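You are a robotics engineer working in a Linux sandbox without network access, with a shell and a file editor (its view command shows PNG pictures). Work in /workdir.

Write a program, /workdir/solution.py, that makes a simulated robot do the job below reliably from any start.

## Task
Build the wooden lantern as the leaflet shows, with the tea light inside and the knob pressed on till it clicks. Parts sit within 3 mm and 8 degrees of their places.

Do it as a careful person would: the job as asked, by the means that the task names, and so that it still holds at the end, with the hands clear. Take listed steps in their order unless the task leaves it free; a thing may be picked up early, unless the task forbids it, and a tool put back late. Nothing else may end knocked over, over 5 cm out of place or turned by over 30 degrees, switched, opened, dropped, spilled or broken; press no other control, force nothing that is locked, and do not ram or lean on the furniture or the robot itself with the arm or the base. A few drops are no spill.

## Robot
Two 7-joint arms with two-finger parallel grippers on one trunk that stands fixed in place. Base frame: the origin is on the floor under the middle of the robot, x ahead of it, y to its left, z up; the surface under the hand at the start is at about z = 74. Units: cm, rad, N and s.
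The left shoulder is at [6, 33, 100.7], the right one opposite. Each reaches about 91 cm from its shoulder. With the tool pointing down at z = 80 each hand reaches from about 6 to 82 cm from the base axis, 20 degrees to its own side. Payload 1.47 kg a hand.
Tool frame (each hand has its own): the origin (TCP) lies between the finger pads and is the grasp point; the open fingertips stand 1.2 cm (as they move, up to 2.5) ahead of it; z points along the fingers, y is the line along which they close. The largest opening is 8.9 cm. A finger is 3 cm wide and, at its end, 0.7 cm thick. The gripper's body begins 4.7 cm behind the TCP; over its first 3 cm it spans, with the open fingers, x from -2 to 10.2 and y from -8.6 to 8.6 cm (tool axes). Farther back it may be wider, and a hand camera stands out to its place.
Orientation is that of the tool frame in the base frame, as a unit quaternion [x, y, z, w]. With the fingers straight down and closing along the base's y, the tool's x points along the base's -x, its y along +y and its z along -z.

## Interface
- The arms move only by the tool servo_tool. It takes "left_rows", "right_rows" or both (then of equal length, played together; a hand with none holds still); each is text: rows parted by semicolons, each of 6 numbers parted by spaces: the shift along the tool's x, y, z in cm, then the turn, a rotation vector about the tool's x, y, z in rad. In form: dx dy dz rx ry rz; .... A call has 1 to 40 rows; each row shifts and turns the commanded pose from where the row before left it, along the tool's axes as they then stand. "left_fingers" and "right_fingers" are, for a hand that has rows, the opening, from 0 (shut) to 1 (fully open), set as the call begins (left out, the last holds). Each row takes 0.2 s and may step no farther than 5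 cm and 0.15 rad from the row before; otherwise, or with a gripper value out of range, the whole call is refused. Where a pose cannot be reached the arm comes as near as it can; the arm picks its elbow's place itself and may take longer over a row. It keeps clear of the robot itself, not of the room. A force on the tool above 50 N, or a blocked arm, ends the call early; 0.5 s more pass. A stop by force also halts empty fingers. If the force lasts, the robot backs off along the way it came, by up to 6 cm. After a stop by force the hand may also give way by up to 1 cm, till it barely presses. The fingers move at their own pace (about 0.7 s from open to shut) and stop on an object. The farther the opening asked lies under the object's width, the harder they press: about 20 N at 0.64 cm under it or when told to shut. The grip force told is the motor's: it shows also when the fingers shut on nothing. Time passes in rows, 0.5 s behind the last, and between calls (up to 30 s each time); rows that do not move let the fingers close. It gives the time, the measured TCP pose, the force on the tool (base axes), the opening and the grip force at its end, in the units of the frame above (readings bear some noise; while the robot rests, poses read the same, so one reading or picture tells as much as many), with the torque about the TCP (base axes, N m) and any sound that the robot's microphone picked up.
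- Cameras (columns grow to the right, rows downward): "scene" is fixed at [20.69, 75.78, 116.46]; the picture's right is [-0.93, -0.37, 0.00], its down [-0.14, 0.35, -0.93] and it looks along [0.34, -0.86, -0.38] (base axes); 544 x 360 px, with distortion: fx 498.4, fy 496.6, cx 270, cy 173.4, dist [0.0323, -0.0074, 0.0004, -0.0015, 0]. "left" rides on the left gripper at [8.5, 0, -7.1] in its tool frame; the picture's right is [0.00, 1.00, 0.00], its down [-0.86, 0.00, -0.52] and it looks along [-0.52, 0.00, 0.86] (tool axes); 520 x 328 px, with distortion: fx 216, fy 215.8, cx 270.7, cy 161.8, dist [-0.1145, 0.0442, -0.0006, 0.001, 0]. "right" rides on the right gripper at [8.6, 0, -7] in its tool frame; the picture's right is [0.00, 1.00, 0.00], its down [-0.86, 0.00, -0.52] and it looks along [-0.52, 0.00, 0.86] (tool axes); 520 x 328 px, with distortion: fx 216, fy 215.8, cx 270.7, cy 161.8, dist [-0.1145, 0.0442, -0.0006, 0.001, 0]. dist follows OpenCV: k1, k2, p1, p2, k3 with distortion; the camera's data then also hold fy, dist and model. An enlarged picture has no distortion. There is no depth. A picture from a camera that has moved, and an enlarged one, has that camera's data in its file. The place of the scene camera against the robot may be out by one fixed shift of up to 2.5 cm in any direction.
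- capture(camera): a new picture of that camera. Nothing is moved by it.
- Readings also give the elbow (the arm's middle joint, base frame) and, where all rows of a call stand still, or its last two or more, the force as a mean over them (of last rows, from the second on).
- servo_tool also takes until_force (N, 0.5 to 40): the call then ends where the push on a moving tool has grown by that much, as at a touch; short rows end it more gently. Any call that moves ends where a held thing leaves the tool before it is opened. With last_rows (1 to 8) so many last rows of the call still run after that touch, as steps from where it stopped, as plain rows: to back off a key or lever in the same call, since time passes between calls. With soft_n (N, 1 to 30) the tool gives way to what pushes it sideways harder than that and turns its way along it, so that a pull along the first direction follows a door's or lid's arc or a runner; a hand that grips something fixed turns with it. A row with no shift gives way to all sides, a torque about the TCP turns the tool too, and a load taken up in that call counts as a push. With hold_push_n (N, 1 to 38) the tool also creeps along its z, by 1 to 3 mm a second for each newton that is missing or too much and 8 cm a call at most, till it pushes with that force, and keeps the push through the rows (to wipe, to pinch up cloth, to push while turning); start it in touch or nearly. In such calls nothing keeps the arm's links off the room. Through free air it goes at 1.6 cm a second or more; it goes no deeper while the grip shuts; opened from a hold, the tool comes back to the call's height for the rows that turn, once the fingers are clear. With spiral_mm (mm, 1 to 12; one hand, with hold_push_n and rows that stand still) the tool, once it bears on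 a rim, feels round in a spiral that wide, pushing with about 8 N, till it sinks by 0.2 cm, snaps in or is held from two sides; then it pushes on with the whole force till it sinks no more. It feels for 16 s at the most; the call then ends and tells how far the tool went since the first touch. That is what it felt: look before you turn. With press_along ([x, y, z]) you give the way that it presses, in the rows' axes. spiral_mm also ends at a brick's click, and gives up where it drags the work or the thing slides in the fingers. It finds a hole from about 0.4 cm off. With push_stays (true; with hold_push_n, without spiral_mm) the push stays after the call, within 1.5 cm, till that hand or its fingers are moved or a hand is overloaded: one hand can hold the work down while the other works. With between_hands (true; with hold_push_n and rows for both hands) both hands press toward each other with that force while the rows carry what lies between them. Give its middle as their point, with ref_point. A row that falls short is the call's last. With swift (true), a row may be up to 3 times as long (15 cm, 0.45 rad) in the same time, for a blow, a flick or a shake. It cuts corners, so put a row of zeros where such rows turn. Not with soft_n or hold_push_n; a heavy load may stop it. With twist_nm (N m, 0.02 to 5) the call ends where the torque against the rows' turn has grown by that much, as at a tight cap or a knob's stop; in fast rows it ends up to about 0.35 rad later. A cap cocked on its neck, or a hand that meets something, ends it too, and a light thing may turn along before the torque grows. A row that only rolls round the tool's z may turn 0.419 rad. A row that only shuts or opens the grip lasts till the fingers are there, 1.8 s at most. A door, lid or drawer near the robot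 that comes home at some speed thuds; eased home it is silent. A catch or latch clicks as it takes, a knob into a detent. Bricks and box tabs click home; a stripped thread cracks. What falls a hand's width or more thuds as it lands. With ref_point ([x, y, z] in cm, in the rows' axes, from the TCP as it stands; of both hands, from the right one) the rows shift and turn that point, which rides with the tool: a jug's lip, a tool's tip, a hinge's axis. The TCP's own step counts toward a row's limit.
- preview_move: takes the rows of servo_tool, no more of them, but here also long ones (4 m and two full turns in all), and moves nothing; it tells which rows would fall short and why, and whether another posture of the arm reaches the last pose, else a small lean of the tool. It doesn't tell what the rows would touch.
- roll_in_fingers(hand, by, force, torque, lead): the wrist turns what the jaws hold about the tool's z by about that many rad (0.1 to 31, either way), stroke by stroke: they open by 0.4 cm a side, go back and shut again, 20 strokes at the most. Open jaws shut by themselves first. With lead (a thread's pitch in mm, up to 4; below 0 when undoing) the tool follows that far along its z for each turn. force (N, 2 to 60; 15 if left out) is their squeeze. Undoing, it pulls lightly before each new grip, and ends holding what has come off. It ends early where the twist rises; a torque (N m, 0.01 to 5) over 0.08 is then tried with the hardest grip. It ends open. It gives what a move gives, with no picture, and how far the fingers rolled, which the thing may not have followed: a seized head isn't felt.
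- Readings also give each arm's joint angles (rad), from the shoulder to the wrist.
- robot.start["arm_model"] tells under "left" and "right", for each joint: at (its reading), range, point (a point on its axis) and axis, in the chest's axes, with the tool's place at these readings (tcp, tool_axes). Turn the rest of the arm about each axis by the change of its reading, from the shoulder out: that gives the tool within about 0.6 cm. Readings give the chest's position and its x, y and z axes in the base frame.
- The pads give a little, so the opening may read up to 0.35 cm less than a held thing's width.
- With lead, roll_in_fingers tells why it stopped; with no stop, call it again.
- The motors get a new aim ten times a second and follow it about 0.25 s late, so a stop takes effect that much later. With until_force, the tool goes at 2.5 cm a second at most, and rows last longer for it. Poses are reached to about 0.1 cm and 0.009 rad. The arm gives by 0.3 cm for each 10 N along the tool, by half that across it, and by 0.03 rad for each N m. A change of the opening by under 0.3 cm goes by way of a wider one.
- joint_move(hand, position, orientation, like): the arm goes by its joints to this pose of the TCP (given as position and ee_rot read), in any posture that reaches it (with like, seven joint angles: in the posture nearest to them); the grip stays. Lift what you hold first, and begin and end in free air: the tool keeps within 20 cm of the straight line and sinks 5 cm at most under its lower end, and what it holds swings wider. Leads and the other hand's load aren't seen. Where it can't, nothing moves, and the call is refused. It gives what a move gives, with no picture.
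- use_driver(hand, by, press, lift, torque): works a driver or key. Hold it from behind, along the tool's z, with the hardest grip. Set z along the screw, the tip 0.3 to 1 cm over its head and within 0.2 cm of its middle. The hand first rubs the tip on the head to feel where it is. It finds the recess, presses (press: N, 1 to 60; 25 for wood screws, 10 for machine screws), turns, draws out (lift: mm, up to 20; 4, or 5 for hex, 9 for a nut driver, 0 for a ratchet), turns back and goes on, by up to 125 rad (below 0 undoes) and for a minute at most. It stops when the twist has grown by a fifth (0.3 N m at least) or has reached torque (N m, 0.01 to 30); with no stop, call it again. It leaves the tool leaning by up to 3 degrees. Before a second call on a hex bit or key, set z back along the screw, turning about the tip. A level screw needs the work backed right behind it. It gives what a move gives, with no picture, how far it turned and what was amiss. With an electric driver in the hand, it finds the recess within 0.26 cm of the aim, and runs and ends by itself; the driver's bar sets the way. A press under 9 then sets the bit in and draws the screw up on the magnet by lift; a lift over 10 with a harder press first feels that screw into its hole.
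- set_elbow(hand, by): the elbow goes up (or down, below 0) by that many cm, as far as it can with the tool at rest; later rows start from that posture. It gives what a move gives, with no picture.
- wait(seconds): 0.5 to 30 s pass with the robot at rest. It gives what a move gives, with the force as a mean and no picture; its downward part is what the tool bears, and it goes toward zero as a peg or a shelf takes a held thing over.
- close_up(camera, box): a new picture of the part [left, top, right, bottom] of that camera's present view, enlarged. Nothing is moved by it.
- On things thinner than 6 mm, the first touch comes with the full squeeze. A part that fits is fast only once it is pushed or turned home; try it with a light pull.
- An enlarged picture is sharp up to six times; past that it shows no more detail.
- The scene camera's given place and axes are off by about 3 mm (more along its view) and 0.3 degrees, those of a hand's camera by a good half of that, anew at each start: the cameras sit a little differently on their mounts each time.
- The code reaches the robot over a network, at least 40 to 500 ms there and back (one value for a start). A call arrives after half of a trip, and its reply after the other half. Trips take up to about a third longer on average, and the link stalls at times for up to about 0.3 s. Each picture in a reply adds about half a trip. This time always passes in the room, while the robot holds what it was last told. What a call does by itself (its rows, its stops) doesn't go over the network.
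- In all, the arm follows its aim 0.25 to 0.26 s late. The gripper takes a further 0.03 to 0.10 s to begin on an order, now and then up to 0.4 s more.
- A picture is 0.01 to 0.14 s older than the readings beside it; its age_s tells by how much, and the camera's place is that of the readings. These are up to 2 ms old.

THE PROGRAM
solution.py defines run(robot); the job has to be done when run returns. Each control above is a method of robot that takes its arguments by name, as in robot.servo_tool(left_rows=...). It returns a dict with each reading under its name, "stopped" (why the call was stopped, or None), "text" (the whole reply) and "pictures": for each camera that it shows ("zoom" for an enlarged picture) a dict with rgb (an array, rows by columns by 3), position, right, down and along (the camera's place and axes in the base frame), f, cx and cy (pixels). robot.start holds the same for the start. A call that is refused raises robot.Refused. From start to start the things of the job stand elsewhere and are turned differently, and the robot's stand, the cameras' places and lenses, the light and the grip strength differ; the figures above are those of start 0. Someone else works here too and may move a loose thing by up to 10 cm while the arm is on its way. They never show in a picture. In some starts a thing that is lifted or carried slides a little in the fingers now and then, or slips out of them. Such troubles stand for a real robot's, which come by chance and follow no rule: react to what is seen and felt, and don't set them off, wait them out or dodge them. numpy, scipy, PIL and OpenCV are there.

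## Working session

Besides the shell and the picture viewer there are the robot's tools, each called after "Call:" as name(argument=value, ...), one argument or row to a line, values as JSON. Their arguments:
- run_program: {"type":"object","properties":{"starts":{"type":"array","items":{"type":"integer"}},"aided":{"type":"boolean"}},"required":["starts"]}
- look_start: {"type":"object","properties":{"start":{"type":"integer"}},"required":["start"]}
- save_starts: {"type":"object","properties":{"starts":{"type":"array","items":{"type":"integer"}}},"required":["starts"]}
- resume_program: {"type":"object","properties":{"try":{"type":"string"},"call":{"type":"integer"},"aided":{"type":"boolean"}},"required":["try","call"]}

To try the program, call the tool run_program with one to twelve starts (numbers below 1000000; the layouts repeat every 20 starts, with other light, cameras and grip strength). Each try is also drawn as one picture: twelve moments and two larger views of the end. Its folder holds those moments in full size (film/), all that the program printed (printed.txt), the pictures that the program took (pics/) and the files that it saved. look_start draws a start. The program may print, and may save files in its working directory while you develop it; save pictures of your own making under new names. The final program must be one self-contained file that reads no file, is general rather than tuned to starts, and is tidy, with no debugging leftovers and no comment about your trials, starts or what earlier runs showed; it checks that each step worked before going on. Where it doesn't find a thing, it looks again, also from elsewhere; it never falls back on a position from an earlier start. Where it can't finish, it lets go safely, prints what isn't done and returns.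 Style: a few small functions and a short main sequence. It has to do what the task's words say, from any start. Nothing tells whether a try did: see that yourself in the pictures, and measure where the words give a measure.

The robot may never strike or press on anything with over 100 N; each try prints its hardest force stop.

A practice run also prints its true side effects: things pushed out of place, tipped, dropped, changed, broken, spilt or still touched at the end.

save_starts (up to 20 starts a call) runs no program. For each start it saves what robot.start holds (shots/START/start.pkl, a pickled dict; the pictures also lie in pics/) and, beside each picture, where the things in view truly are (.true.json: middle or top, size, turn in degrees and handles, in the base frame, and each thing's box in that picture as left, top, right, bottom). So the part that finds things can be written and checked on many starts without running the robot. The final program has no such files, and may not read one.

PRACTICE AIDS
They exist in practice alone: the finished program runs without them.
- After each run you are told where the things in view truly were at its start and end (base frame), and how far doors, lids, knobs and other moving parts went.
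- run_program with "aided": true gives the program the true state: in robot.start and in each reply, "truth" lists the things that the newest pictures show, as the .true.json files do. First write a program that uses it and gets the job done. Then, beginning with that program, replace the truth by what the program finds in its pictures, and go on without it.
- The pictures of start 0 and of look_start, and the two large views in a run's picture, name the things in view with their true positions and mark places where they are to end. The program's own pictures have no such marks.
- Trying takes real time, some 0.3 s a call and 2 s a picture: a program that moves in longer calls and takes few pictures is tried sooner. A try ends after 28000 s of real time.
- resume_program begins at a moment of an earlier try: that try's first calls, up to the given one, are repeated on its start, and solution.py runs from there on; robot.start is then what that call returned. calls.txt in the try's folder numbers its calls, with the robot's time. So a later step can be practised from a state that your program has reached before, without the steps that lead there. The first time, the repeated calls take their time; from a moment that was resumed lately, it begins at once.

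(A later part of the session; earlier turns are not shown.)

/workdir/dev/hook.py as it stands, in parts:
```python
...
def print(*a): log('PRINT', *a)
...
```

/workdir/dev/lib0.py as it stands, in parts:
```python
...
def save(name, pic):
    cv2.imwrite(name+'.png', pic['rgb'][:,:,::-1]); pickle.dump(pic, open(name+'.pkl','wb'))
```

View /workdir/v/last131.png

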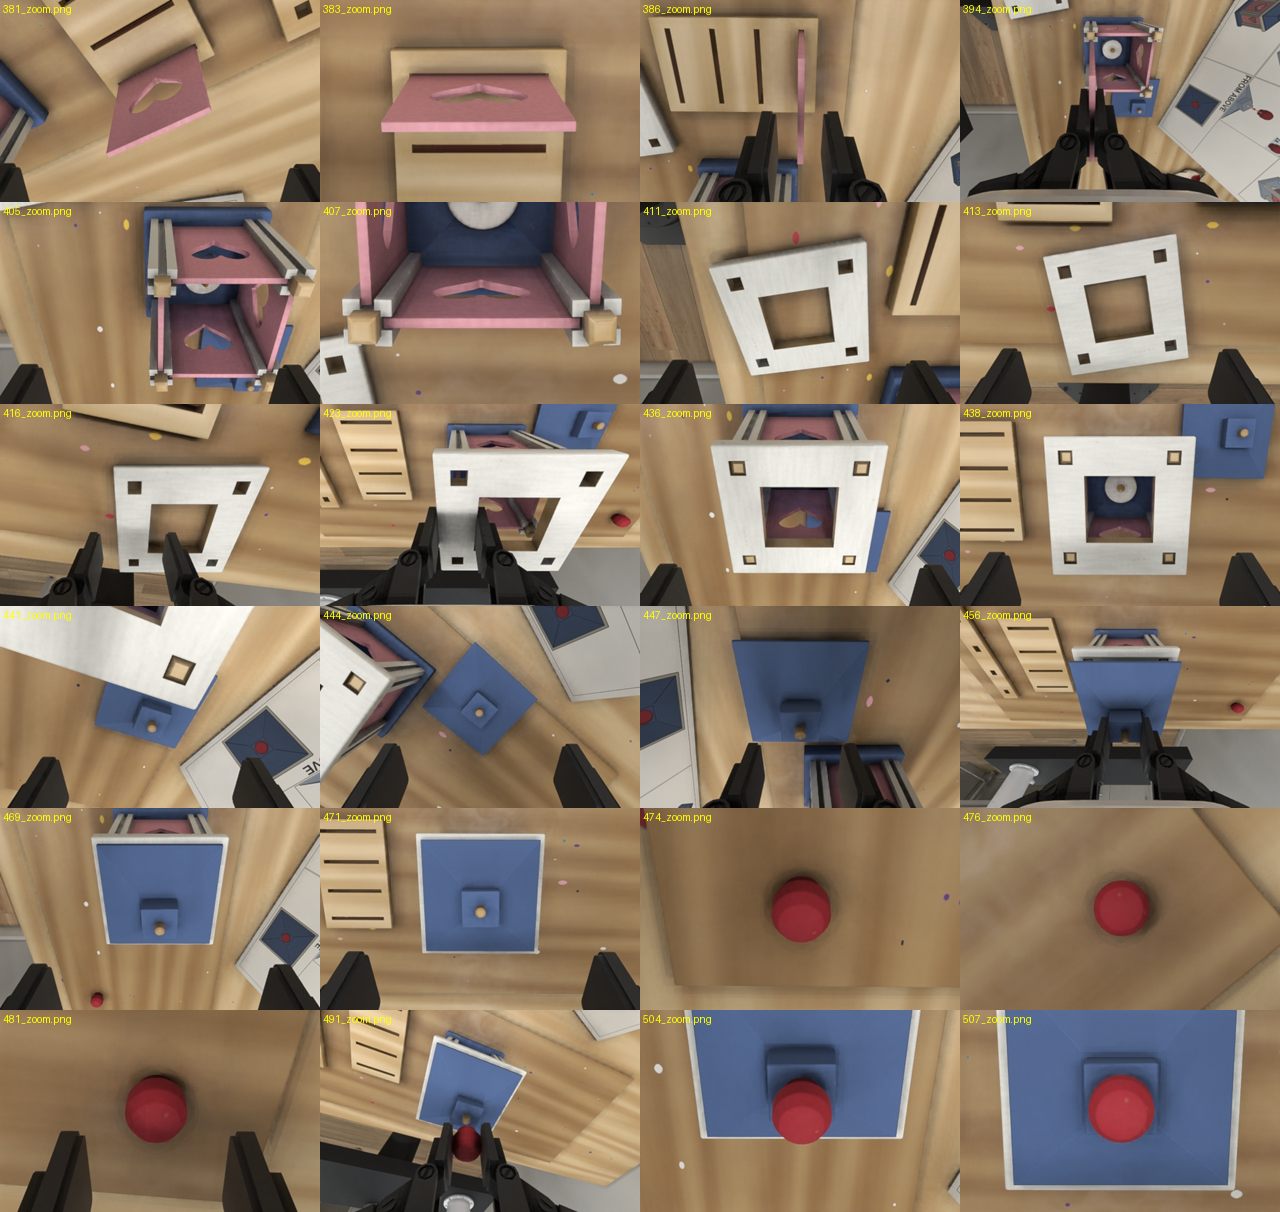

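View /workdir/v/ends040.png

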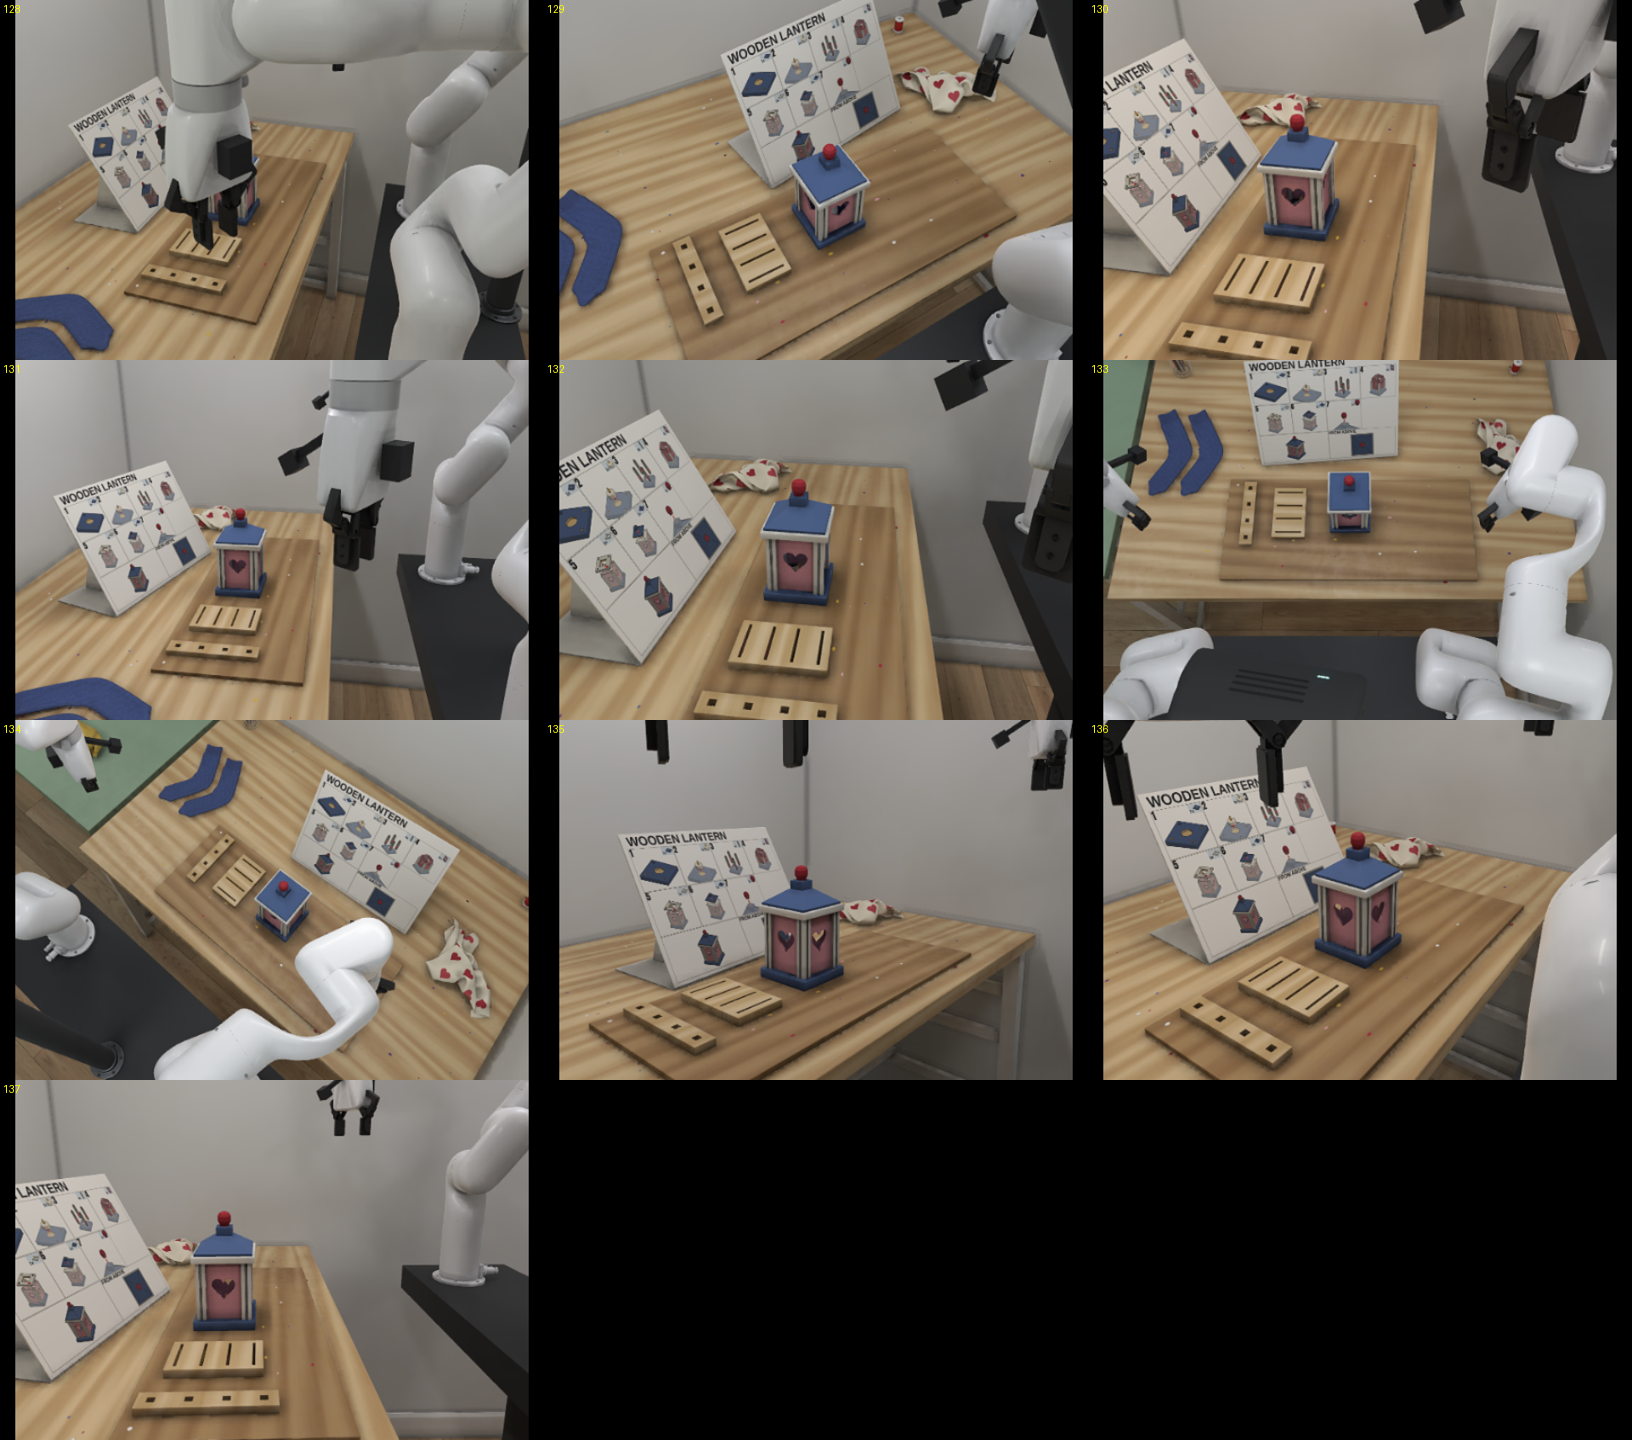

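Call:
run_program(
  starts=[138,139,140,141,142,143,144,145,146,147],
  aided=false,
)

```text
start 138: the program ran to its end; ended at 771 s after 434 calls; force stops 0; side effects: none; picture: runs/041_start138/film.png
truly, at the start (base frame, cm): battery tea light middle [40.7, -17.8, 76.8], turned -89.0 degrees; lantern post middle [47.5, 23.0, 81.3], turned -90.0 degrees; lantern post middle [52.5, 23.0, 81.3], turned -90.0 degrees; lantern post middle [57.5, 23.0, 81.3], turned -90.0 degrees; lantern post middle [62.5, 23.0, 81.3], turned -90.0 degrees; lantern panel middle [49.0, 11.0, 80.1], turned -90.0 degrees; lantern panel middle [53.0, 11.0, 80.1], turned -90.0 degrees; lantern panel middle [57.0, 11.0, 80.1], turned -90.0 degrees; lantern panel middle [61.0, 11.0, 80.1], turned -90.0 degrees; lantern frame middle [58.5, -22.5, 75.5], turned -86.0 degrees; lantern roof middle [46.2, -36.8, 78.0], turned 80.0 degrees; lantern knob middle [55.9, -39.2, 76.2], turned -98.0 degrees; lantern base middle [55.0, -6.5, 75.8], turned -90.0 degrees; lantern project board middle [51.0, -6.5, 75.1], turned -90.0 degrees
truly, at the end (base frame, cm): battery tea light middle [55.0, -6.7, 78.0], turned -98.0 degrees; lantern post middle [59.3, -10.9, 81.9], turned -89.0 degrees; lantern post middle [59.2, -2.5, 81.9], turned -90.0 degrees; lantern post middle [50.9, -10.9, 81.9], turned -90.0 degrees; lantern post middle [50.8, -2.5, 81.9], turned -89.0 degrees; lantern panel middle [59.3, -6.7, 81.9], turned -90.0 degrees; lantern panel middle [55.1, -10.9, 81.9], turned 0.0 degrees; lantern panel middle [55.0, -2.4, 81.9], turned 0.0 degrees; lantern panel middle [50.9, -6.7, 81.9], turned -90.0 degrees; lantern frame middle [55.1, -6.7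, 87.8], turned -89.0 degrees; lantern roof middle [55.2, -6.6, 90.7], turned 91.0 degrees; lantern knob middle [55.2, -6.6, 94.1], turned -66.0 degrees
The lantern is built.

start 139: the program ran to its end; ended at 724 s after 420 calls; force stops 0; side effects: none; picture: runs/041_start139/film.png
truly, at the start (base frame, cm): battery tea light middle [48.1, -25.7, 76.8], turned -97.0 degrees; lantern post middle [52.5, 33.0, 81.3], turned -90.0 degrees; lantern post middle [57.5, 33.0, 81.3], turned -90.0 degrees; lantern post middle [62.5, 33.0, 81.3], turned -90.0 degrees; lantern post middle [67.5, 33.0, 81.3], turned -90.0 degrees; lantern panel middle [54.0, 21.0, 80.1], turned -90.0 degrees; lantern panel middle [58.0, 21.0, 80.1], turned -90.0 degrees; lantern panel middle [62.0, 21.0, 80.1], turned -90.0 degrees; lantern panel middle [66.0, 21.0, 80.1], turned -90.0 degrees; lantern frame middle [63.5, -12.5, 75.5], turned -86.0 degrees; lantern roof middle [72.6, -27.8, 77.7], turned -113.0 degrees; lantern knob middle [47.4, -17.0, 76.2], turned -106.0 degrees; lantern base middle [60.0, 3.5, 75.8], turned -90.0 degrees; lantern project board middle [56.0, 3.5, 75.1], turned -90.0 degrees
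truly, at the end (base frame, cm): battery tea light middle [59.9, 3.5, 78.0], turned -71.0 degrees; lantern post middle [64.2, -0.5, 81.9], turned -90.0 degrees; lantern post middle [64.2, 7.8, 81.9], turned -90.0 degrees; lantern post middle [55.8, -0.6, 81.9], turned -90.0 degrees; lantern post middle [55.7, 7.8, 81.9], turned -91.0 degrees; lantern panel middle [64.2, 3.7, 81.9], turned -90.0 degrees; lantern panel middle [60.1, -0.6, 81.9], turned 0.0 degrees; lantern panel middle [60.0, 7.8, 81.9], turned 0.0 degrees; lantern panel middle [55.8, 3.6, 81.9], turned -90.0 degrees; lantern frame middle [60.0, 3.6, 87.8], turned -90.0 degrees; lantern roof middle [60.0, 3.6, 90.7], turned -90.0 degrees; lantern knob middle [60.0, 3.6, 94.1], turned -80.0 degrees
The lantern is built.

start 140: the program ran to its end; ended at 1701 s after 797 calls; force stops 0; side effects: none; picture: runs/041_start140/film.png
truly, at the start (base frame, cm): battery tea light middle [35.0, 17.1, 76.8], turned 10.0 degrees; lantern post middle [42.5, 33.0, 81.3], turned -90.0 degrees; lantern post middle [47.5, 33.0, 81.3], turned -90.0 degrees; lantern post middle [52.5, 33.0, 81.3], turned -90.0 degrees; lantern post middle [57.5, 33.0, 81.3], turned -90.0 degrees; lantern panel middle [44.0, 21.0, 80.1], turned -90.0 degrees; lantern panel middle [48.0, 21.0, 80.1], turned -90.0 degrees; lantern panel middle [52.0, 21.0, 80.1], turned -90.0 degrees; lantern panel middle [56.0, 21.0, 80.1], turned -90.0 degrees; lantern frame middle [53.5, -12.5, 75.5], turned -86.0 degrees; lantern roof middle [35.5, -22.9, 78.0], turned 57.0 degrees; lantern knob middle [62.7, 1.5, 75.3], turned -126.0 degrees; lantern base middle [50.0, 3.5, 75.8], turned -90.0 degrees; lantern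 project board middle [46.0, 3.5, 75.1], turned -90.0 degrees
truly, at the end (base frame, cm): battery tea light middle [55.0, 2.9, 78.0], turned -11.0 degrees; lantern post middle [57.2, -2.7, 81.9], turned -114.0 degrees; lantern post middle [60.7, 5.0, 81.9], turned -113.0 degrees; lantern post middle [49.6, 0.7, 81.9], turned -114.0 degrees; lantern post middle [52.9, 8.4, 81.9], turned -114.0 degrees; lantern panel middle [59.0, 1.1, 81.9], turned -114.0 degrees; lantern panel middle [53.3, -1.0, 81.9], turned -24.0 degrees; lantern panel middle [56.8, 6.7, 81.9], turned -24.0 degrees; lantern panel middle [51.3, 4.6, 81.9], turned 66.0 degrees; lantern frame middle [55.1, 2.9, 87.8], turned -24.0 degrees; lantern roof middle [55.1, 2.9, 90.7], turned 66.0 degrees; lantern knob middle [55.1, 2.9, 94.1], turned -142.0 degrees
Trying again: the knob slipped out of the fingers
Trying again: the post slipped out of the fingers
Trying again: the panel slipped out of the fingers
Trying again: the left arm was stopped on its way: stopped in row 17 (left hand): the force on the tool changed by as much as was asked; the commanded pose now lies on the row's line, as far along as the tool got
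Putting off: the base is not to be found
The lantern is built.

start 141: the program ran to its end; ended at 858 s after 454 calls; force stops 0; side effects: none; picture: runs/041_start141/film.png
truly, at the start (base frame, cm): battery tea light middle [40.6, 16.4, 76.8], turned 54.0 degrees; lantern post middle [47.5, 28.0, 81.3], turned -90.0 degrees; lantern post middle [52.5, 28.0, 81.3], turned -90.0 degrees; lantern post middle [57.5, 28.0, 81.3], turned -90.0 degrees; lantern post middle [62.5, 28.0, 81.3], turned -90.0 degrees; lantern panel middle [49.0, 16.0, 80.1], turned -90.0 degrees; lantern panel middle [53.0, 16.0, 80.1], turned -90.0 degrees; lantern panel middle [57.0, 16.0, 80.1], turned -90.0 degrees; lantern panel middle [61.0, 16.0, 80.1], turned -90.0 degrees; lantern frame middle [58.5, -17.5, 75.5], turned -86.0 degrees; lantern roof middle [45.8, -38.4, 77.9], turned -63.0 degrees; lantern knob middle [38.1, -23.1, 76.2], turned -88.0 degrees; lantern base middle [55.0, -1.5, 75.8], turned -90.0 degrees; lantern project board middle [51.0, -1.5, 75.1], turned -90.0 degrees; lantern leaflet middle [84.1, 1.5, 87.3], turned -102.0 degrees
truly, at the end (base frame, cm): battery tea light middle [55.0, -1.4, 78.0], turned 148.0 degrees; lantern post middle [59.2, -5.7, 81.9], turned -93.0 degrees; lantern post middle [59.3, 2.7, 81.9], turned -91.0 degrees; lantern post middle [50.8, -5.6, 81.9], turned -90.0 degrees; lantern post middle [50.9, 2.8, 81.9], turned -89.0 degrees; lantern panel middle [59.2, -1.5, 81.9], turned -91.0 degrees; lantern panel middle [55.0, -5.6, 81.9], turned 0.0 degrees; lantern panel middle [55.1, 2.7, 81.9], turned -1.0 degrees; lantern panel middle [50.8, -1.4, 81.9], turned -91.0 degrees; lantern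 frame middle [55.1, -1.4, 87.8], turned -91.0 degrees; lantern roof middle [55.1, -1.4, 90.7], turned 0.0 degrees; lantern knob middle [55.1, -1.4, 94.1], turned -58.0 degrees
The lantern is built.

start 142: the program ran to its end; ended at 1403 s after 648 calls; force stops 0; side effects: none; picture: runs/041_start142/film.png
truly, at the start (base frame, cm): battery tea light middle [28.2, -26.5, 76.8], turned 161.0 degrees; lantern post middle [37.5, 18.0, 81.3], turned -90.0 degrees; lantern post middle [42.5, 18.0, 81.3], turned -90.0 degrees; lantern post middle [47.5, 18.0, 81.3], turned -90.0 degrees; lantern post middle [52.5, 18.0, 81.3], turned -90.0 degrees; lantern panel middle [39.0, 6.0, 80.1], turned -90.0 degrees; lantern panel middle [43.0, 6.0, 80.1], turned -90.0 degrees; lantern panel middle [47.0, 6.0, 80.1], turned -90.0 degrees; lantern panel middle [51.0, 6.0, 80.1], turned -90.0 degrees; lantern frame middle [48.5, -27.5, 75.5], turned -86.0 degrees; lantern roof middle [44.2, -54.0, 77.1], turned -63.0 degrees; lantern knob middle [49.5, -38.9, 76.2], turned 100.0 degrees; lantern base middle [45.0, -11.5, 75.8], turned -90.0 degrees; lantern project board middle [41.0, -11.5, 75.1], turned -90.0 degrees; lantern leaflet middle [68.7, -3.9, 87.3], turned -88.0 degrees
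truly, at the end (base frame, cm): battery tea light middle [45.0, -11.3, 78.0], turned -168.0 degrees; lantern post middle [49.3, -15.5, 81.9], turned -180.0 degrees; lantern post middle [49.3, -7.0, 81.9], turned -180.0 degrees; lantern post middle [40.8, -15.5, 81.9], turned -90.0 degrees; lantern post middle [40.8, -7.1, 81.9], turned -180.0 degrees; lantern panel middle [49.2, -11.2, 81.9], turned -91.0 degrees; lantern panel middle [45.1, -15.5, 81.9], turned -180.0 degrees; lantern panel middle [45.1, -7.0, 81.9], turned -180.0 degrees; lantern panel middle [40.8, -11.2, 81.9], turned -90.0 degrees; lantern frame middle [45.0, -11.2, 87.8], turned -90.0 degrees; lantern roof middle [45.0, -11.2, 90.7], turned -89.0 degrees; lantern knob middle [45.0, -11.2, 94.1], turned 128.0 degrees
Trying again: the panel slipped out of the fingers
Putting off: the panel is hard to take where it lies
Trying again: the right arm was stopped on its way: stopped in row 4 (right hand): the force on the tool changed by as much as was asked; the commanded pose now lies on the row's line, as far along as the tool got
Trying again: the hand met something on its way to the panel
Trying again: the hand met something on its way to the panel
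The lantern is built.

start 143: the program ran to its end; ended at 1006 s after 475 calls; force stops 0; side effects: none; picture: runs/041_start143/film.png
truly, at the start (base frame, cm): battery tea light middle [43.1, 16.7, 76.8], turned 110.0 degrees; lantern post middle [47.5, 28.0, 81.3], turned -90.0 degrees; lantern post middle [52.5, 28.0, 81.3], turned -90.0 degrees; lantern post middle [57.5, 28.0, 81.3], turned -90.0 degrees; lantern post middle [62.5, 28.0, 81.3], turned -90.0 degrees; lantern panel middle [49.0, 16.0, 80.1], turned -90.0 degrees; lantern panel middle [53.0, 16.0, 80.1], turned -90.0 degrees; lantern panel middle [57.0, 16.0, 80.1], turned -90.0 degrees; lantern panel middle [61.0, 16.0, 80.1], turned -90.0 degrees; lantern frame middle [44.2, -16.9, 75.5], turned 26.0 degrees; lantern roof middle [50.0, -34.8, 78.0], turned -43.0 degrees; lantern knob middle [62.0, -43.8, 75.3], turned 96.0 degrees; lantern base middle [55.0, -1.5, 75.8], turned -90.0 degrees; lantern project board middle [51.0, -1.5, 75.1], turned -90.0 degrees; lantern leaflet middle [78.2, -8.3, 87.3], turned -91.0 degrees
truly, at the end (base frame, cm): battery tea light middle [54.9, -1.7, 78.0], turned -144.0 degrees; lantern post middle [59.2, -5.8, 82.0], turned 0.0 degrees; lantern post middle [59.1, 2.6, 82.0], turned -90.0 degrees; lantern post middle [50.7, -5.9, 81.9], turned -90.0 degrees; lantern post middle [50.7, 2.6, 81.9], turned -89.0 degrees; lantern panel middle [59.1, -1.7, 81.9], turned -90.0 degrees; lantern panel middle [55.0, -5.8, 81.9], turned 0.0 degrees; lantern panel middle [54.8, 2.6, 81.9], turned 0.0 degrees; lantern panel middle [50.8, -1.7, 81.9], turned -90.0 degrees; lantern frame middle [55.0, -1.6, 87.8], turned 0.0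 degrees; lantern roof middle [55.0, -1.6, 90.7], turned 0.0 degrees; lantern knob middle [55.0, -1.6, 94.1], turned 149.0 degrees
Trying again: the post slipped out of the fingers
The lantern is built.

start 144: the program ran to its end; ended at 757 s after 420 calls; force stops 0; side effects: none; picture: runs/041_start144/film.png
truly, at the start (base frame, cm): battery tea light middle [36.8, -22.7, 76.8], turned -170.0 degrees; lantern post middle [42.5, 33.0, 81.3], turned -90.0 degrees; lantern post middle [47.5, 33.0, 81.3], turned -90.0 degrees; lantern post middle [52.5, 33.0, 81.3], turned -90.0 degrees; lantern post middle [57.5, 33.0, 81.3], turned -90.0 degrees; lantern panel middle [44.0, 21.0, 80.1], turned -90.0 degrees; lantern panel middle [48.0, 21.0, 80.1], turned -90.0 degrees; lantern panel middle [52.0, 21.0, 80.1], turned -90.0 degrees; lantern panel middle [56.0, 21.0, 80.1], turned -90.0 degrees; lantern frame middle [53.5, -12.5, 75.5], turned -86.0 degrees; lantern roof middle [44.6, -34.7, 77.7], turned -116.0 degrees; lantern knob middle [38.2, -16.8, 76.2], turned 135.0 degrees; lantern project board middle [46.0, 3.5, 75.1], turned -90.0 degrees; lantern base middle [50.0, 3.5, 75.8], turned -90.0 degrees; lantern leaflet middle [72.7, -2.6, 87.3], turned -89.0 degrees
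truly, at the end (base frame, cm): battery tea light middle [49.9, 3.6, 78.0], turned -149.0 degrees; lantern post middle [54.2, -0.7, 81.9], turned -90.0 degrees; lantern post middle [54.2, 7.7, 81.9], turned -90.0 degrees; lantern post middle [45.8, -0.6, 81.9], turned -91.0 degrees; lantern post middle [45.8, 7.8, 81.9], turned -91.0 degrees; lantern panel middle [54.2, 3.6, 81.9], turned -90.0 degrees; lantern panel middle [49.9, -0.6, 81.9], turned 0.0 degrees; lantern panel middle [50.1, 7.7, 81.9], turned 0.0 degrees; lantern panel middle [45.8, 3.6, 81.9], turned -90.0 degrees; lantern frame middle [50.0, 3.5, 87.8], turned -90.0 degrees; lantern roof middle [50.1, 3.5, 90.7], turned 180.0 degrees; lantern knob middle [50.1, 3.5, 94.1], turned 156.0 degrees
The lantern is built.

start 145: the program ran to its end; ended at 868 s after 447 calls; force stops 0; side effects: none; picture: runs/041_start145/film.png
truly, at the start (base frame, cm): battery tea light middle [54.8, 5.7, 76.8], turned -107.0 degrees; lantern post middle [37.5, 28.0, 81.3], turned -90.0 degrees; lantern post middle [42.5, 28.0, 81.3], turned -90.0 degrees; lantern post middle [47.5, 28.0, 81.3], turned -90.0 degrees; lantern post middle [52.5, 28.0, 81.3], turned -90.0 degrees; lantern panel middle [39.0, 16.0, 80.1], turned -90.0 degrees; lantern panel middle [43.0, 16.0, 80.1], turned -90.0 degrees; lantern panel middle [47.0, 16.0, 80.1], turned -90.0 degrees; lantern panel middle [51.0, 16.0, 80.1], turned -90.0 degrees; lantern frame middle [29.8, -9.5, 75.5], turned -44.0 degrees; lantern roof middle [33.3, -33.8, 78.0], turned 17.0 degrees; lantern knob middle [54.8, -34.3, 76.2], turned 48.0 degrees; lantern base middle [45.0, -1.5, 75.8], turned -90.0 degrees; lantern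 project board middle [41.0, -1.5, 75.1], turned -90.0 degrees; lantern leaflet middle [71.4, -14.1, 87.3], turned -84.0 degrees
truly, at the end (base frame, cm): battery tea light middle [45.0, -1.4, 78.0], turned -27.0 degrees; lantern post middle [49.3, -5.5, 81.9], turned -90.0 degrees; lantern post middle [49.2, 2.9, 81.9], turned -90.0 degrees; lantern post middle [40.8, -5.6, 81.9], turned 180.0 degrees; lantern post middle [40.8, 2.9, 81.9], turned -90.0 degrees; lantern panel middle [49.2, -1.3, 81.9], turned -90.0 degrees; lantern panel middle [45.1, -5.5, 81.9], turned 0.0 degrees; lantern panel middle [45.1, 2.9, 81.9], turned 0.0 degrees; lantern panel middle [40.9, -1.3, 81.9], turned -90.0 degrees; lantern frame middle [45.0, -1.3, 87.8], turned 1.0 degrees; lantern roof middle [45.1, -1.3, 90.7], turned 1.0 degrees; lantern knob middle [45.1, -1.3, 94.1], turned 111.0 degrees
Trying again: the frame slipped out of the fingers
The lantern is built.

start 146: the program ran to its end; ended at 1140 s after 594 calls; force stops 0; side effects: none; picture: runs/041_start146/film.png
truly, at the start (base frame, cm): battery tea light middle [55.4, 2.3, 76.8], turned -167.0 degrees; lantern post middle [57.5, 23.0, 81.3], turned -90.0 degrees; lantern post middle [62.5, 23.0, 81.3], turned -90.0 degrees; lantern post middle [67.5, 23.0, 81.3], turned -90.0 degrees; lantern post middle [72.5, 23.0, 81.3], turned -90.0 degrees; lantern panel middle [59.0, 11.0, 80.1], turned -90.0 degrees; lantern panel middle [63.0, 11.0, 80.1], turned -90.0 degrees; lantern panel middle [67.0, 11.0, 80.1], turned -90.0 degrees; lantern panel middle [71.0, 11.0, 80.1], turned -90.0 degrees; lantern frame middle [66.7, -20.8, 75.5], turned -75.0 degrees; lantern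 roof middle [60.3, -42.2, 78.0], turned -147.0 degrees; lantern knob middle [51.1, -27.5, 76.2], turned 18.0 degrees; lantern project board middle [61.0, -6.5, 75.1], turned -90.0 degrees; lantern base middle [65.0, -6.5, 75.8], turned -90.0 degrees
truly, at the end (base frame, cm): battery tea light middle [64.9, -6.5, 78.0], turned 131.0 degrees; lantern post middle [69.1, -10.7, 81.9], turned -89.0 degrees; lantern post middle [69.1, -2.3, 81.9], turned -90.0 degrees; lantern post middle [60.7, -10.7, 81.9], turned -90.0 degrees; lantern post middle [60.7, -2.3, 81.9], turned -90.0 degrees; lantern panel middle [69.1, -6.4, 81.9], turned -90.0 degrees; lantern panel middle [64.9, -10.7, 81.9], turned 180.0 degrees; lantern panel middle [64.9, -2.3, 81.9], turned -180.0 degrees; lantern panel middle [60.7, -6.5, 81.9], turned 90.0 degrees; lantern frame middle [64.9, -6.5, 87.8], turned -90.0 degrees; lantern roof middle [65.0, -6.6, 90.7], turned 180.0 degrees; lantern knob middle [65.0, -6.6, 94.1], turned 22.0 degrees
Trying again: the tea light slipped out of the fingers
Trying again: the tea light slipped out of the fingers
Trying again: the panel slipped out of the fingers
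Putting off: the panel is hard to take where it lies
The lantern is built.

start 147: the program ran to its end; ended at 794 s after 418 calls; force stops 0; side effects: none; picture: runs/041_start147/film.png
truly, at the start (base frame, cm): battery tea light middle [43.9, -23.5, 76.8], turned -131.0 degrees; lantern post middle [42.5, 18.0, 81.3], turned -90.0 degrees; lantern post middle [47.5, 18.0, 81.3], turned -90.0 degrees; lantern post middle [52.5, 18.0, 81.3], turned -90.0 degrees; lantern post middle [57.5, 18.0, 81.3], turned -90.0 degrees; lantern panel middle [44.0, 6.0, 80.1], turned -90.0 degrees; lantern panel middle [48.0, 6.0, 80.1], turned -90.0 degrees; lantern panel middle [52.0, 6.0, 80.1], turned -90.0 degrees; lantern panel middle [56.0, 6.0, 80.1], turned -90.0 degrees; lantern frame middle [56.2, -31.6, 75.5], turned 85.0 degrees; lantern roof middle [45.6, -52.3, 77.1], turned 146.0 degrees; lantern knob middle [64.8, -45.1, 75.3], turned -151.0 degrees; lantern project board middle [46.0, -11.5, 75.1], turned -90.0 degrees; lantern base middle [50.0, -11.5, 75.8], turned -90.0 degrees; lantern leaflet middle [76.5, -2.4, 87.3], turned -83.0 degrees
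truly, at the end (base frame, cm): battery tea light middle [50.0, -11.5, 78.0], turned -118.0 degrees; lantern post middle [54.2, -15.7, 81.9], turned 180.0 degrees; lantern post middle [54.2, -7.3, 81.9], turned -91.0 degrees; lantern post middle [45.8, -15.7, 81.9], turned -179.0 degrees; lantern post middle [45.8, -7.3, 81.9], turned 180.0 degrees; lantern panel middle [54.2, -11.6, 81.9], turned -90.0 degrees; lantern panel middle [50.1, -15.7, 81.9], turned 179.0 degrees; lantern panel middle [50.1, -7.3, 81.9], turned 0.0 degrees; lantern panel middle [45.8, -11.5, 81.9], turned -91.0 degrees; lantern frame middle [50.0, -11.5, 87.8], turned 90.0 degrees; lantern roof middle [50.1, -11.5, 90.7], turned 180.0 degrees; lantern knob middle [50.1, -11.5, 94.1], turned -129.0 degrees
The lantern is built.
```

```bash
cd /workdir; cat src/[1-9]_*.py | cmp - solution.py && cmp solution.py runs/041_start140/solution.py && echo "solution.py = tested build"; ls runs/041_start140/film; ls runs/041_start140/pics | grep -c png; python3 - <<'E'
import numpy as np
# end positions of start 140 as reported, in the lantern's own axes
P={'tea':(55.0,2.9),'post1':(57.2,-2.7),'post2':(60.7,5.0),'post3':(49.6,0.7),'post4':(52.9,8.4),'pan1':(59.0,1.1),'pan2':(53.3,-1.0),'pan3':(56.8,6.7),'pan4':(51.3,4.6),'frame':(55.1,2.9),'roof':(55.1,2.9),'knob':(55.1,2.9)}
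c=np.mean([P[f'post{i}'] for i in range(1,5)],axis=0); a=np.radians(24); R=np.array([[np.cos(a),-np.sin(a)],[np.sin(a),np.cos(a)]])
print('centre',c,'moved',np.linalg.norm(c-(50,3.5)))
for k,v in P.items():
    q=R@(np.array(v)-c); print(k,q.round(2),'off',np.linalg.norm(q-4.2*np.round(q/4.2)).round(2))
E
python3 - <<'E'
import glob
from PIL import Image, ImageDraw
im=Image.new('RGB',(408*4,270*3))
for i,s in enumerate(range(138,148)):
    f=sorted(glob.glob(f'/workdir/runs/041_start{s}/film/*.png'))[-1]
    a=Image.open(f).convert('RGB').resize((408,270)); ImageDraw.Draw(a).text((3,3),str(s),fill=(255,255,0)); im.paste(a,(408*(i%4),270*(i//4)))
im.save('/workdir/v/ends041.png')
E
```

```text
solution.py = tested build
00_0s.png
01_49s.png
02_90s.png
03_186s.png
04_263s.png
05_373s.png
06_519s.png
07_749s.png
08_1018s.png
09_1262s.png
10_1480s.png
11_1701s.png
225
centre [55.1   2.85] moved 5.141254710671317
tea [-0.11  0.01] off 0.11
post1 [ 4.18 -4.22] off 0.03
post2 [4.24 4.24] off 0.06
post3 [-4.15 -4.2 ] off 0.05
post4 [-4.27  4.18] off 0.07
pan1 [ 4.27 -0.01] off 0.08
pan2 [-0.08 -4.25] off 0.09
pan3 [-0.01  4.21] off 0.02
pan4 [-4.18  0.05] off 0.06
frame [-0.02  0.05] off 0.05
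roof [-0.02  0.05] off 0.05
knob [-0.02  0.05] off 0.05
```

View /workdir/runs/041_start140/film.png

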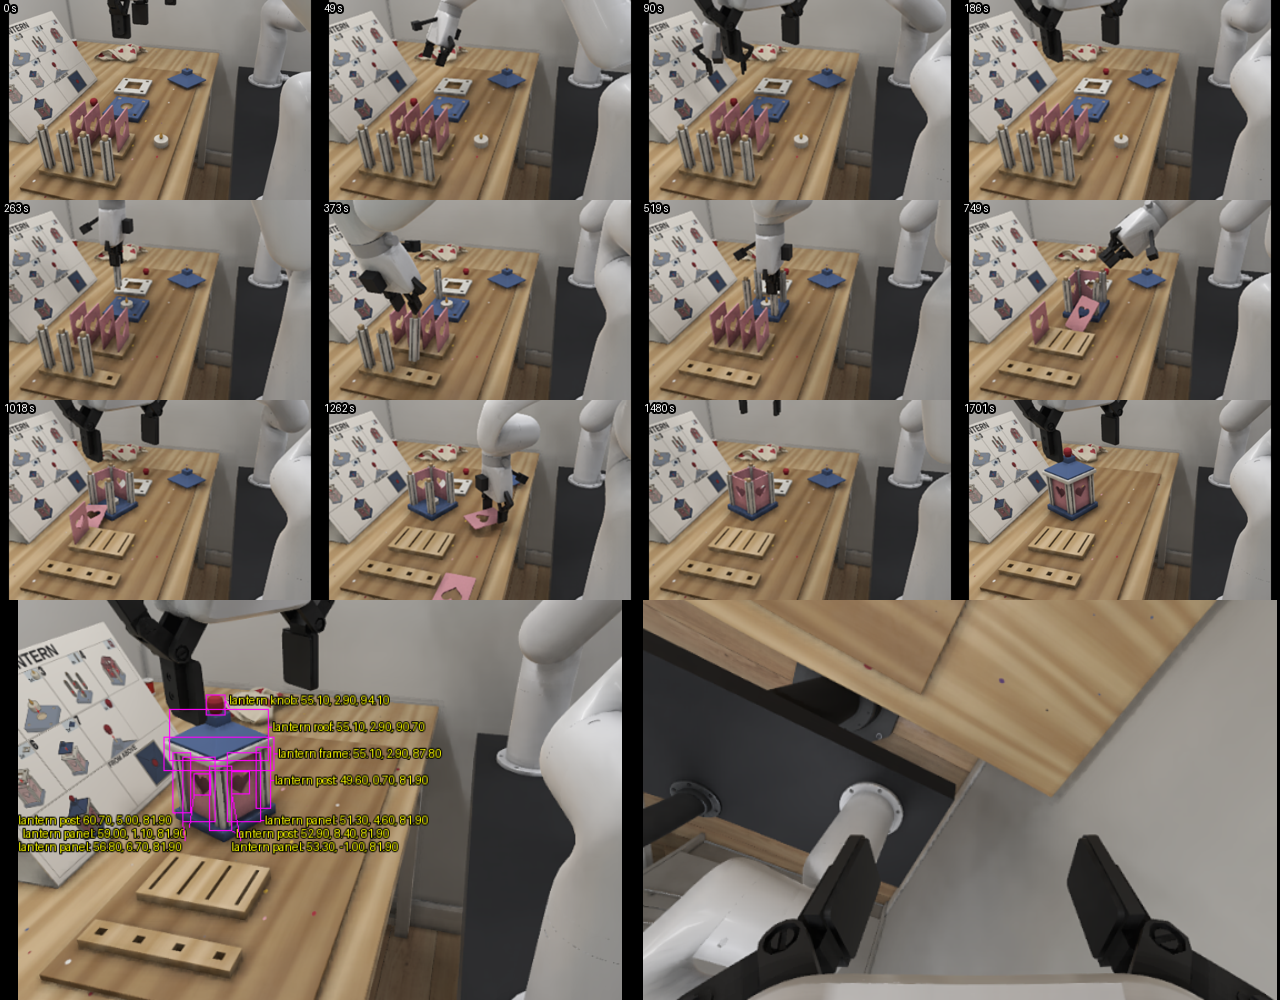

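View /workdir/v/ends041.png

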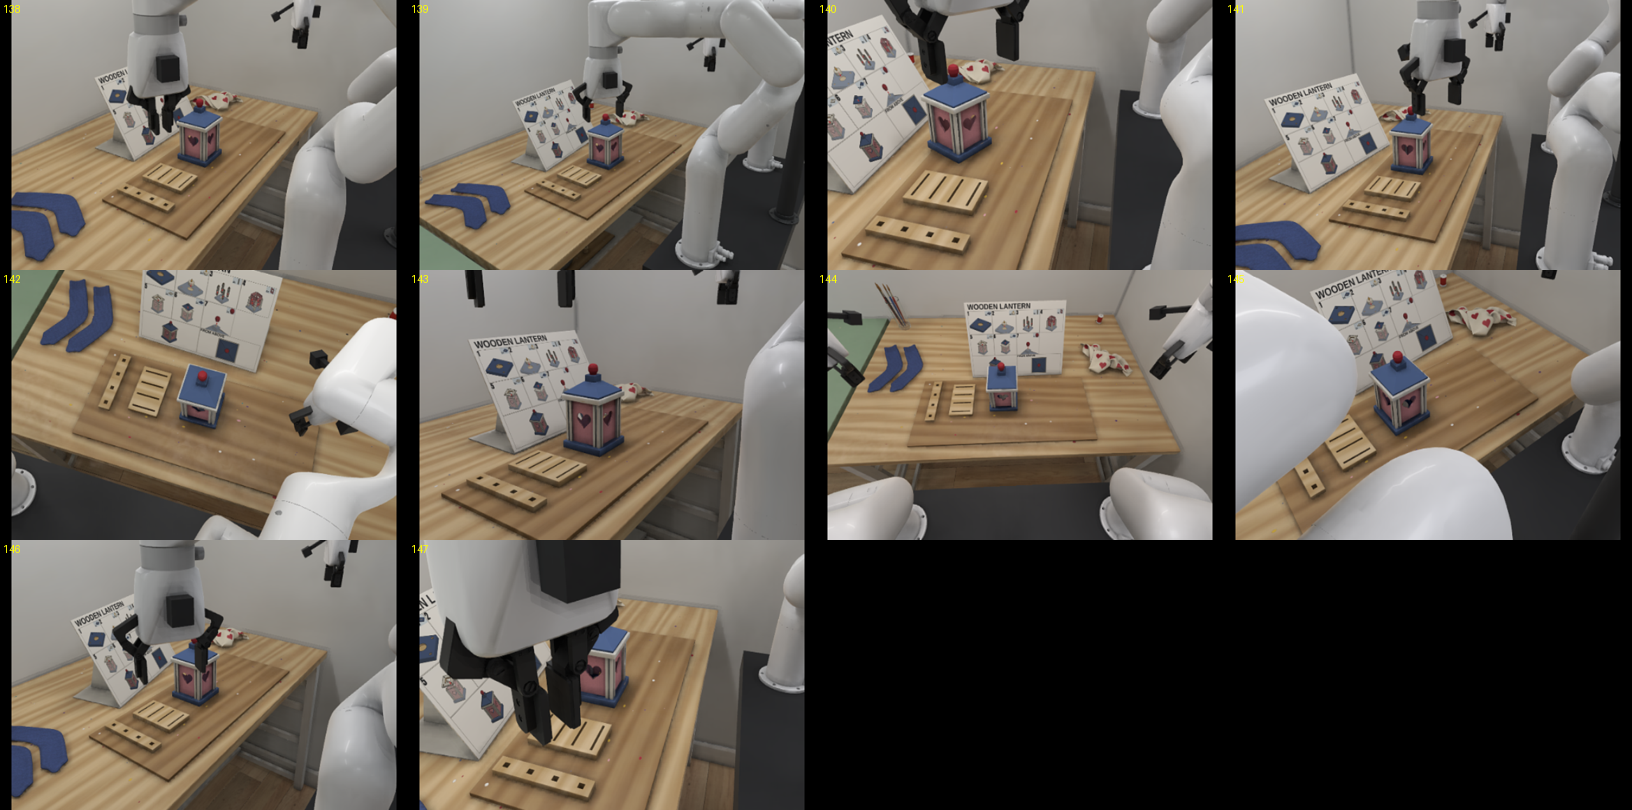

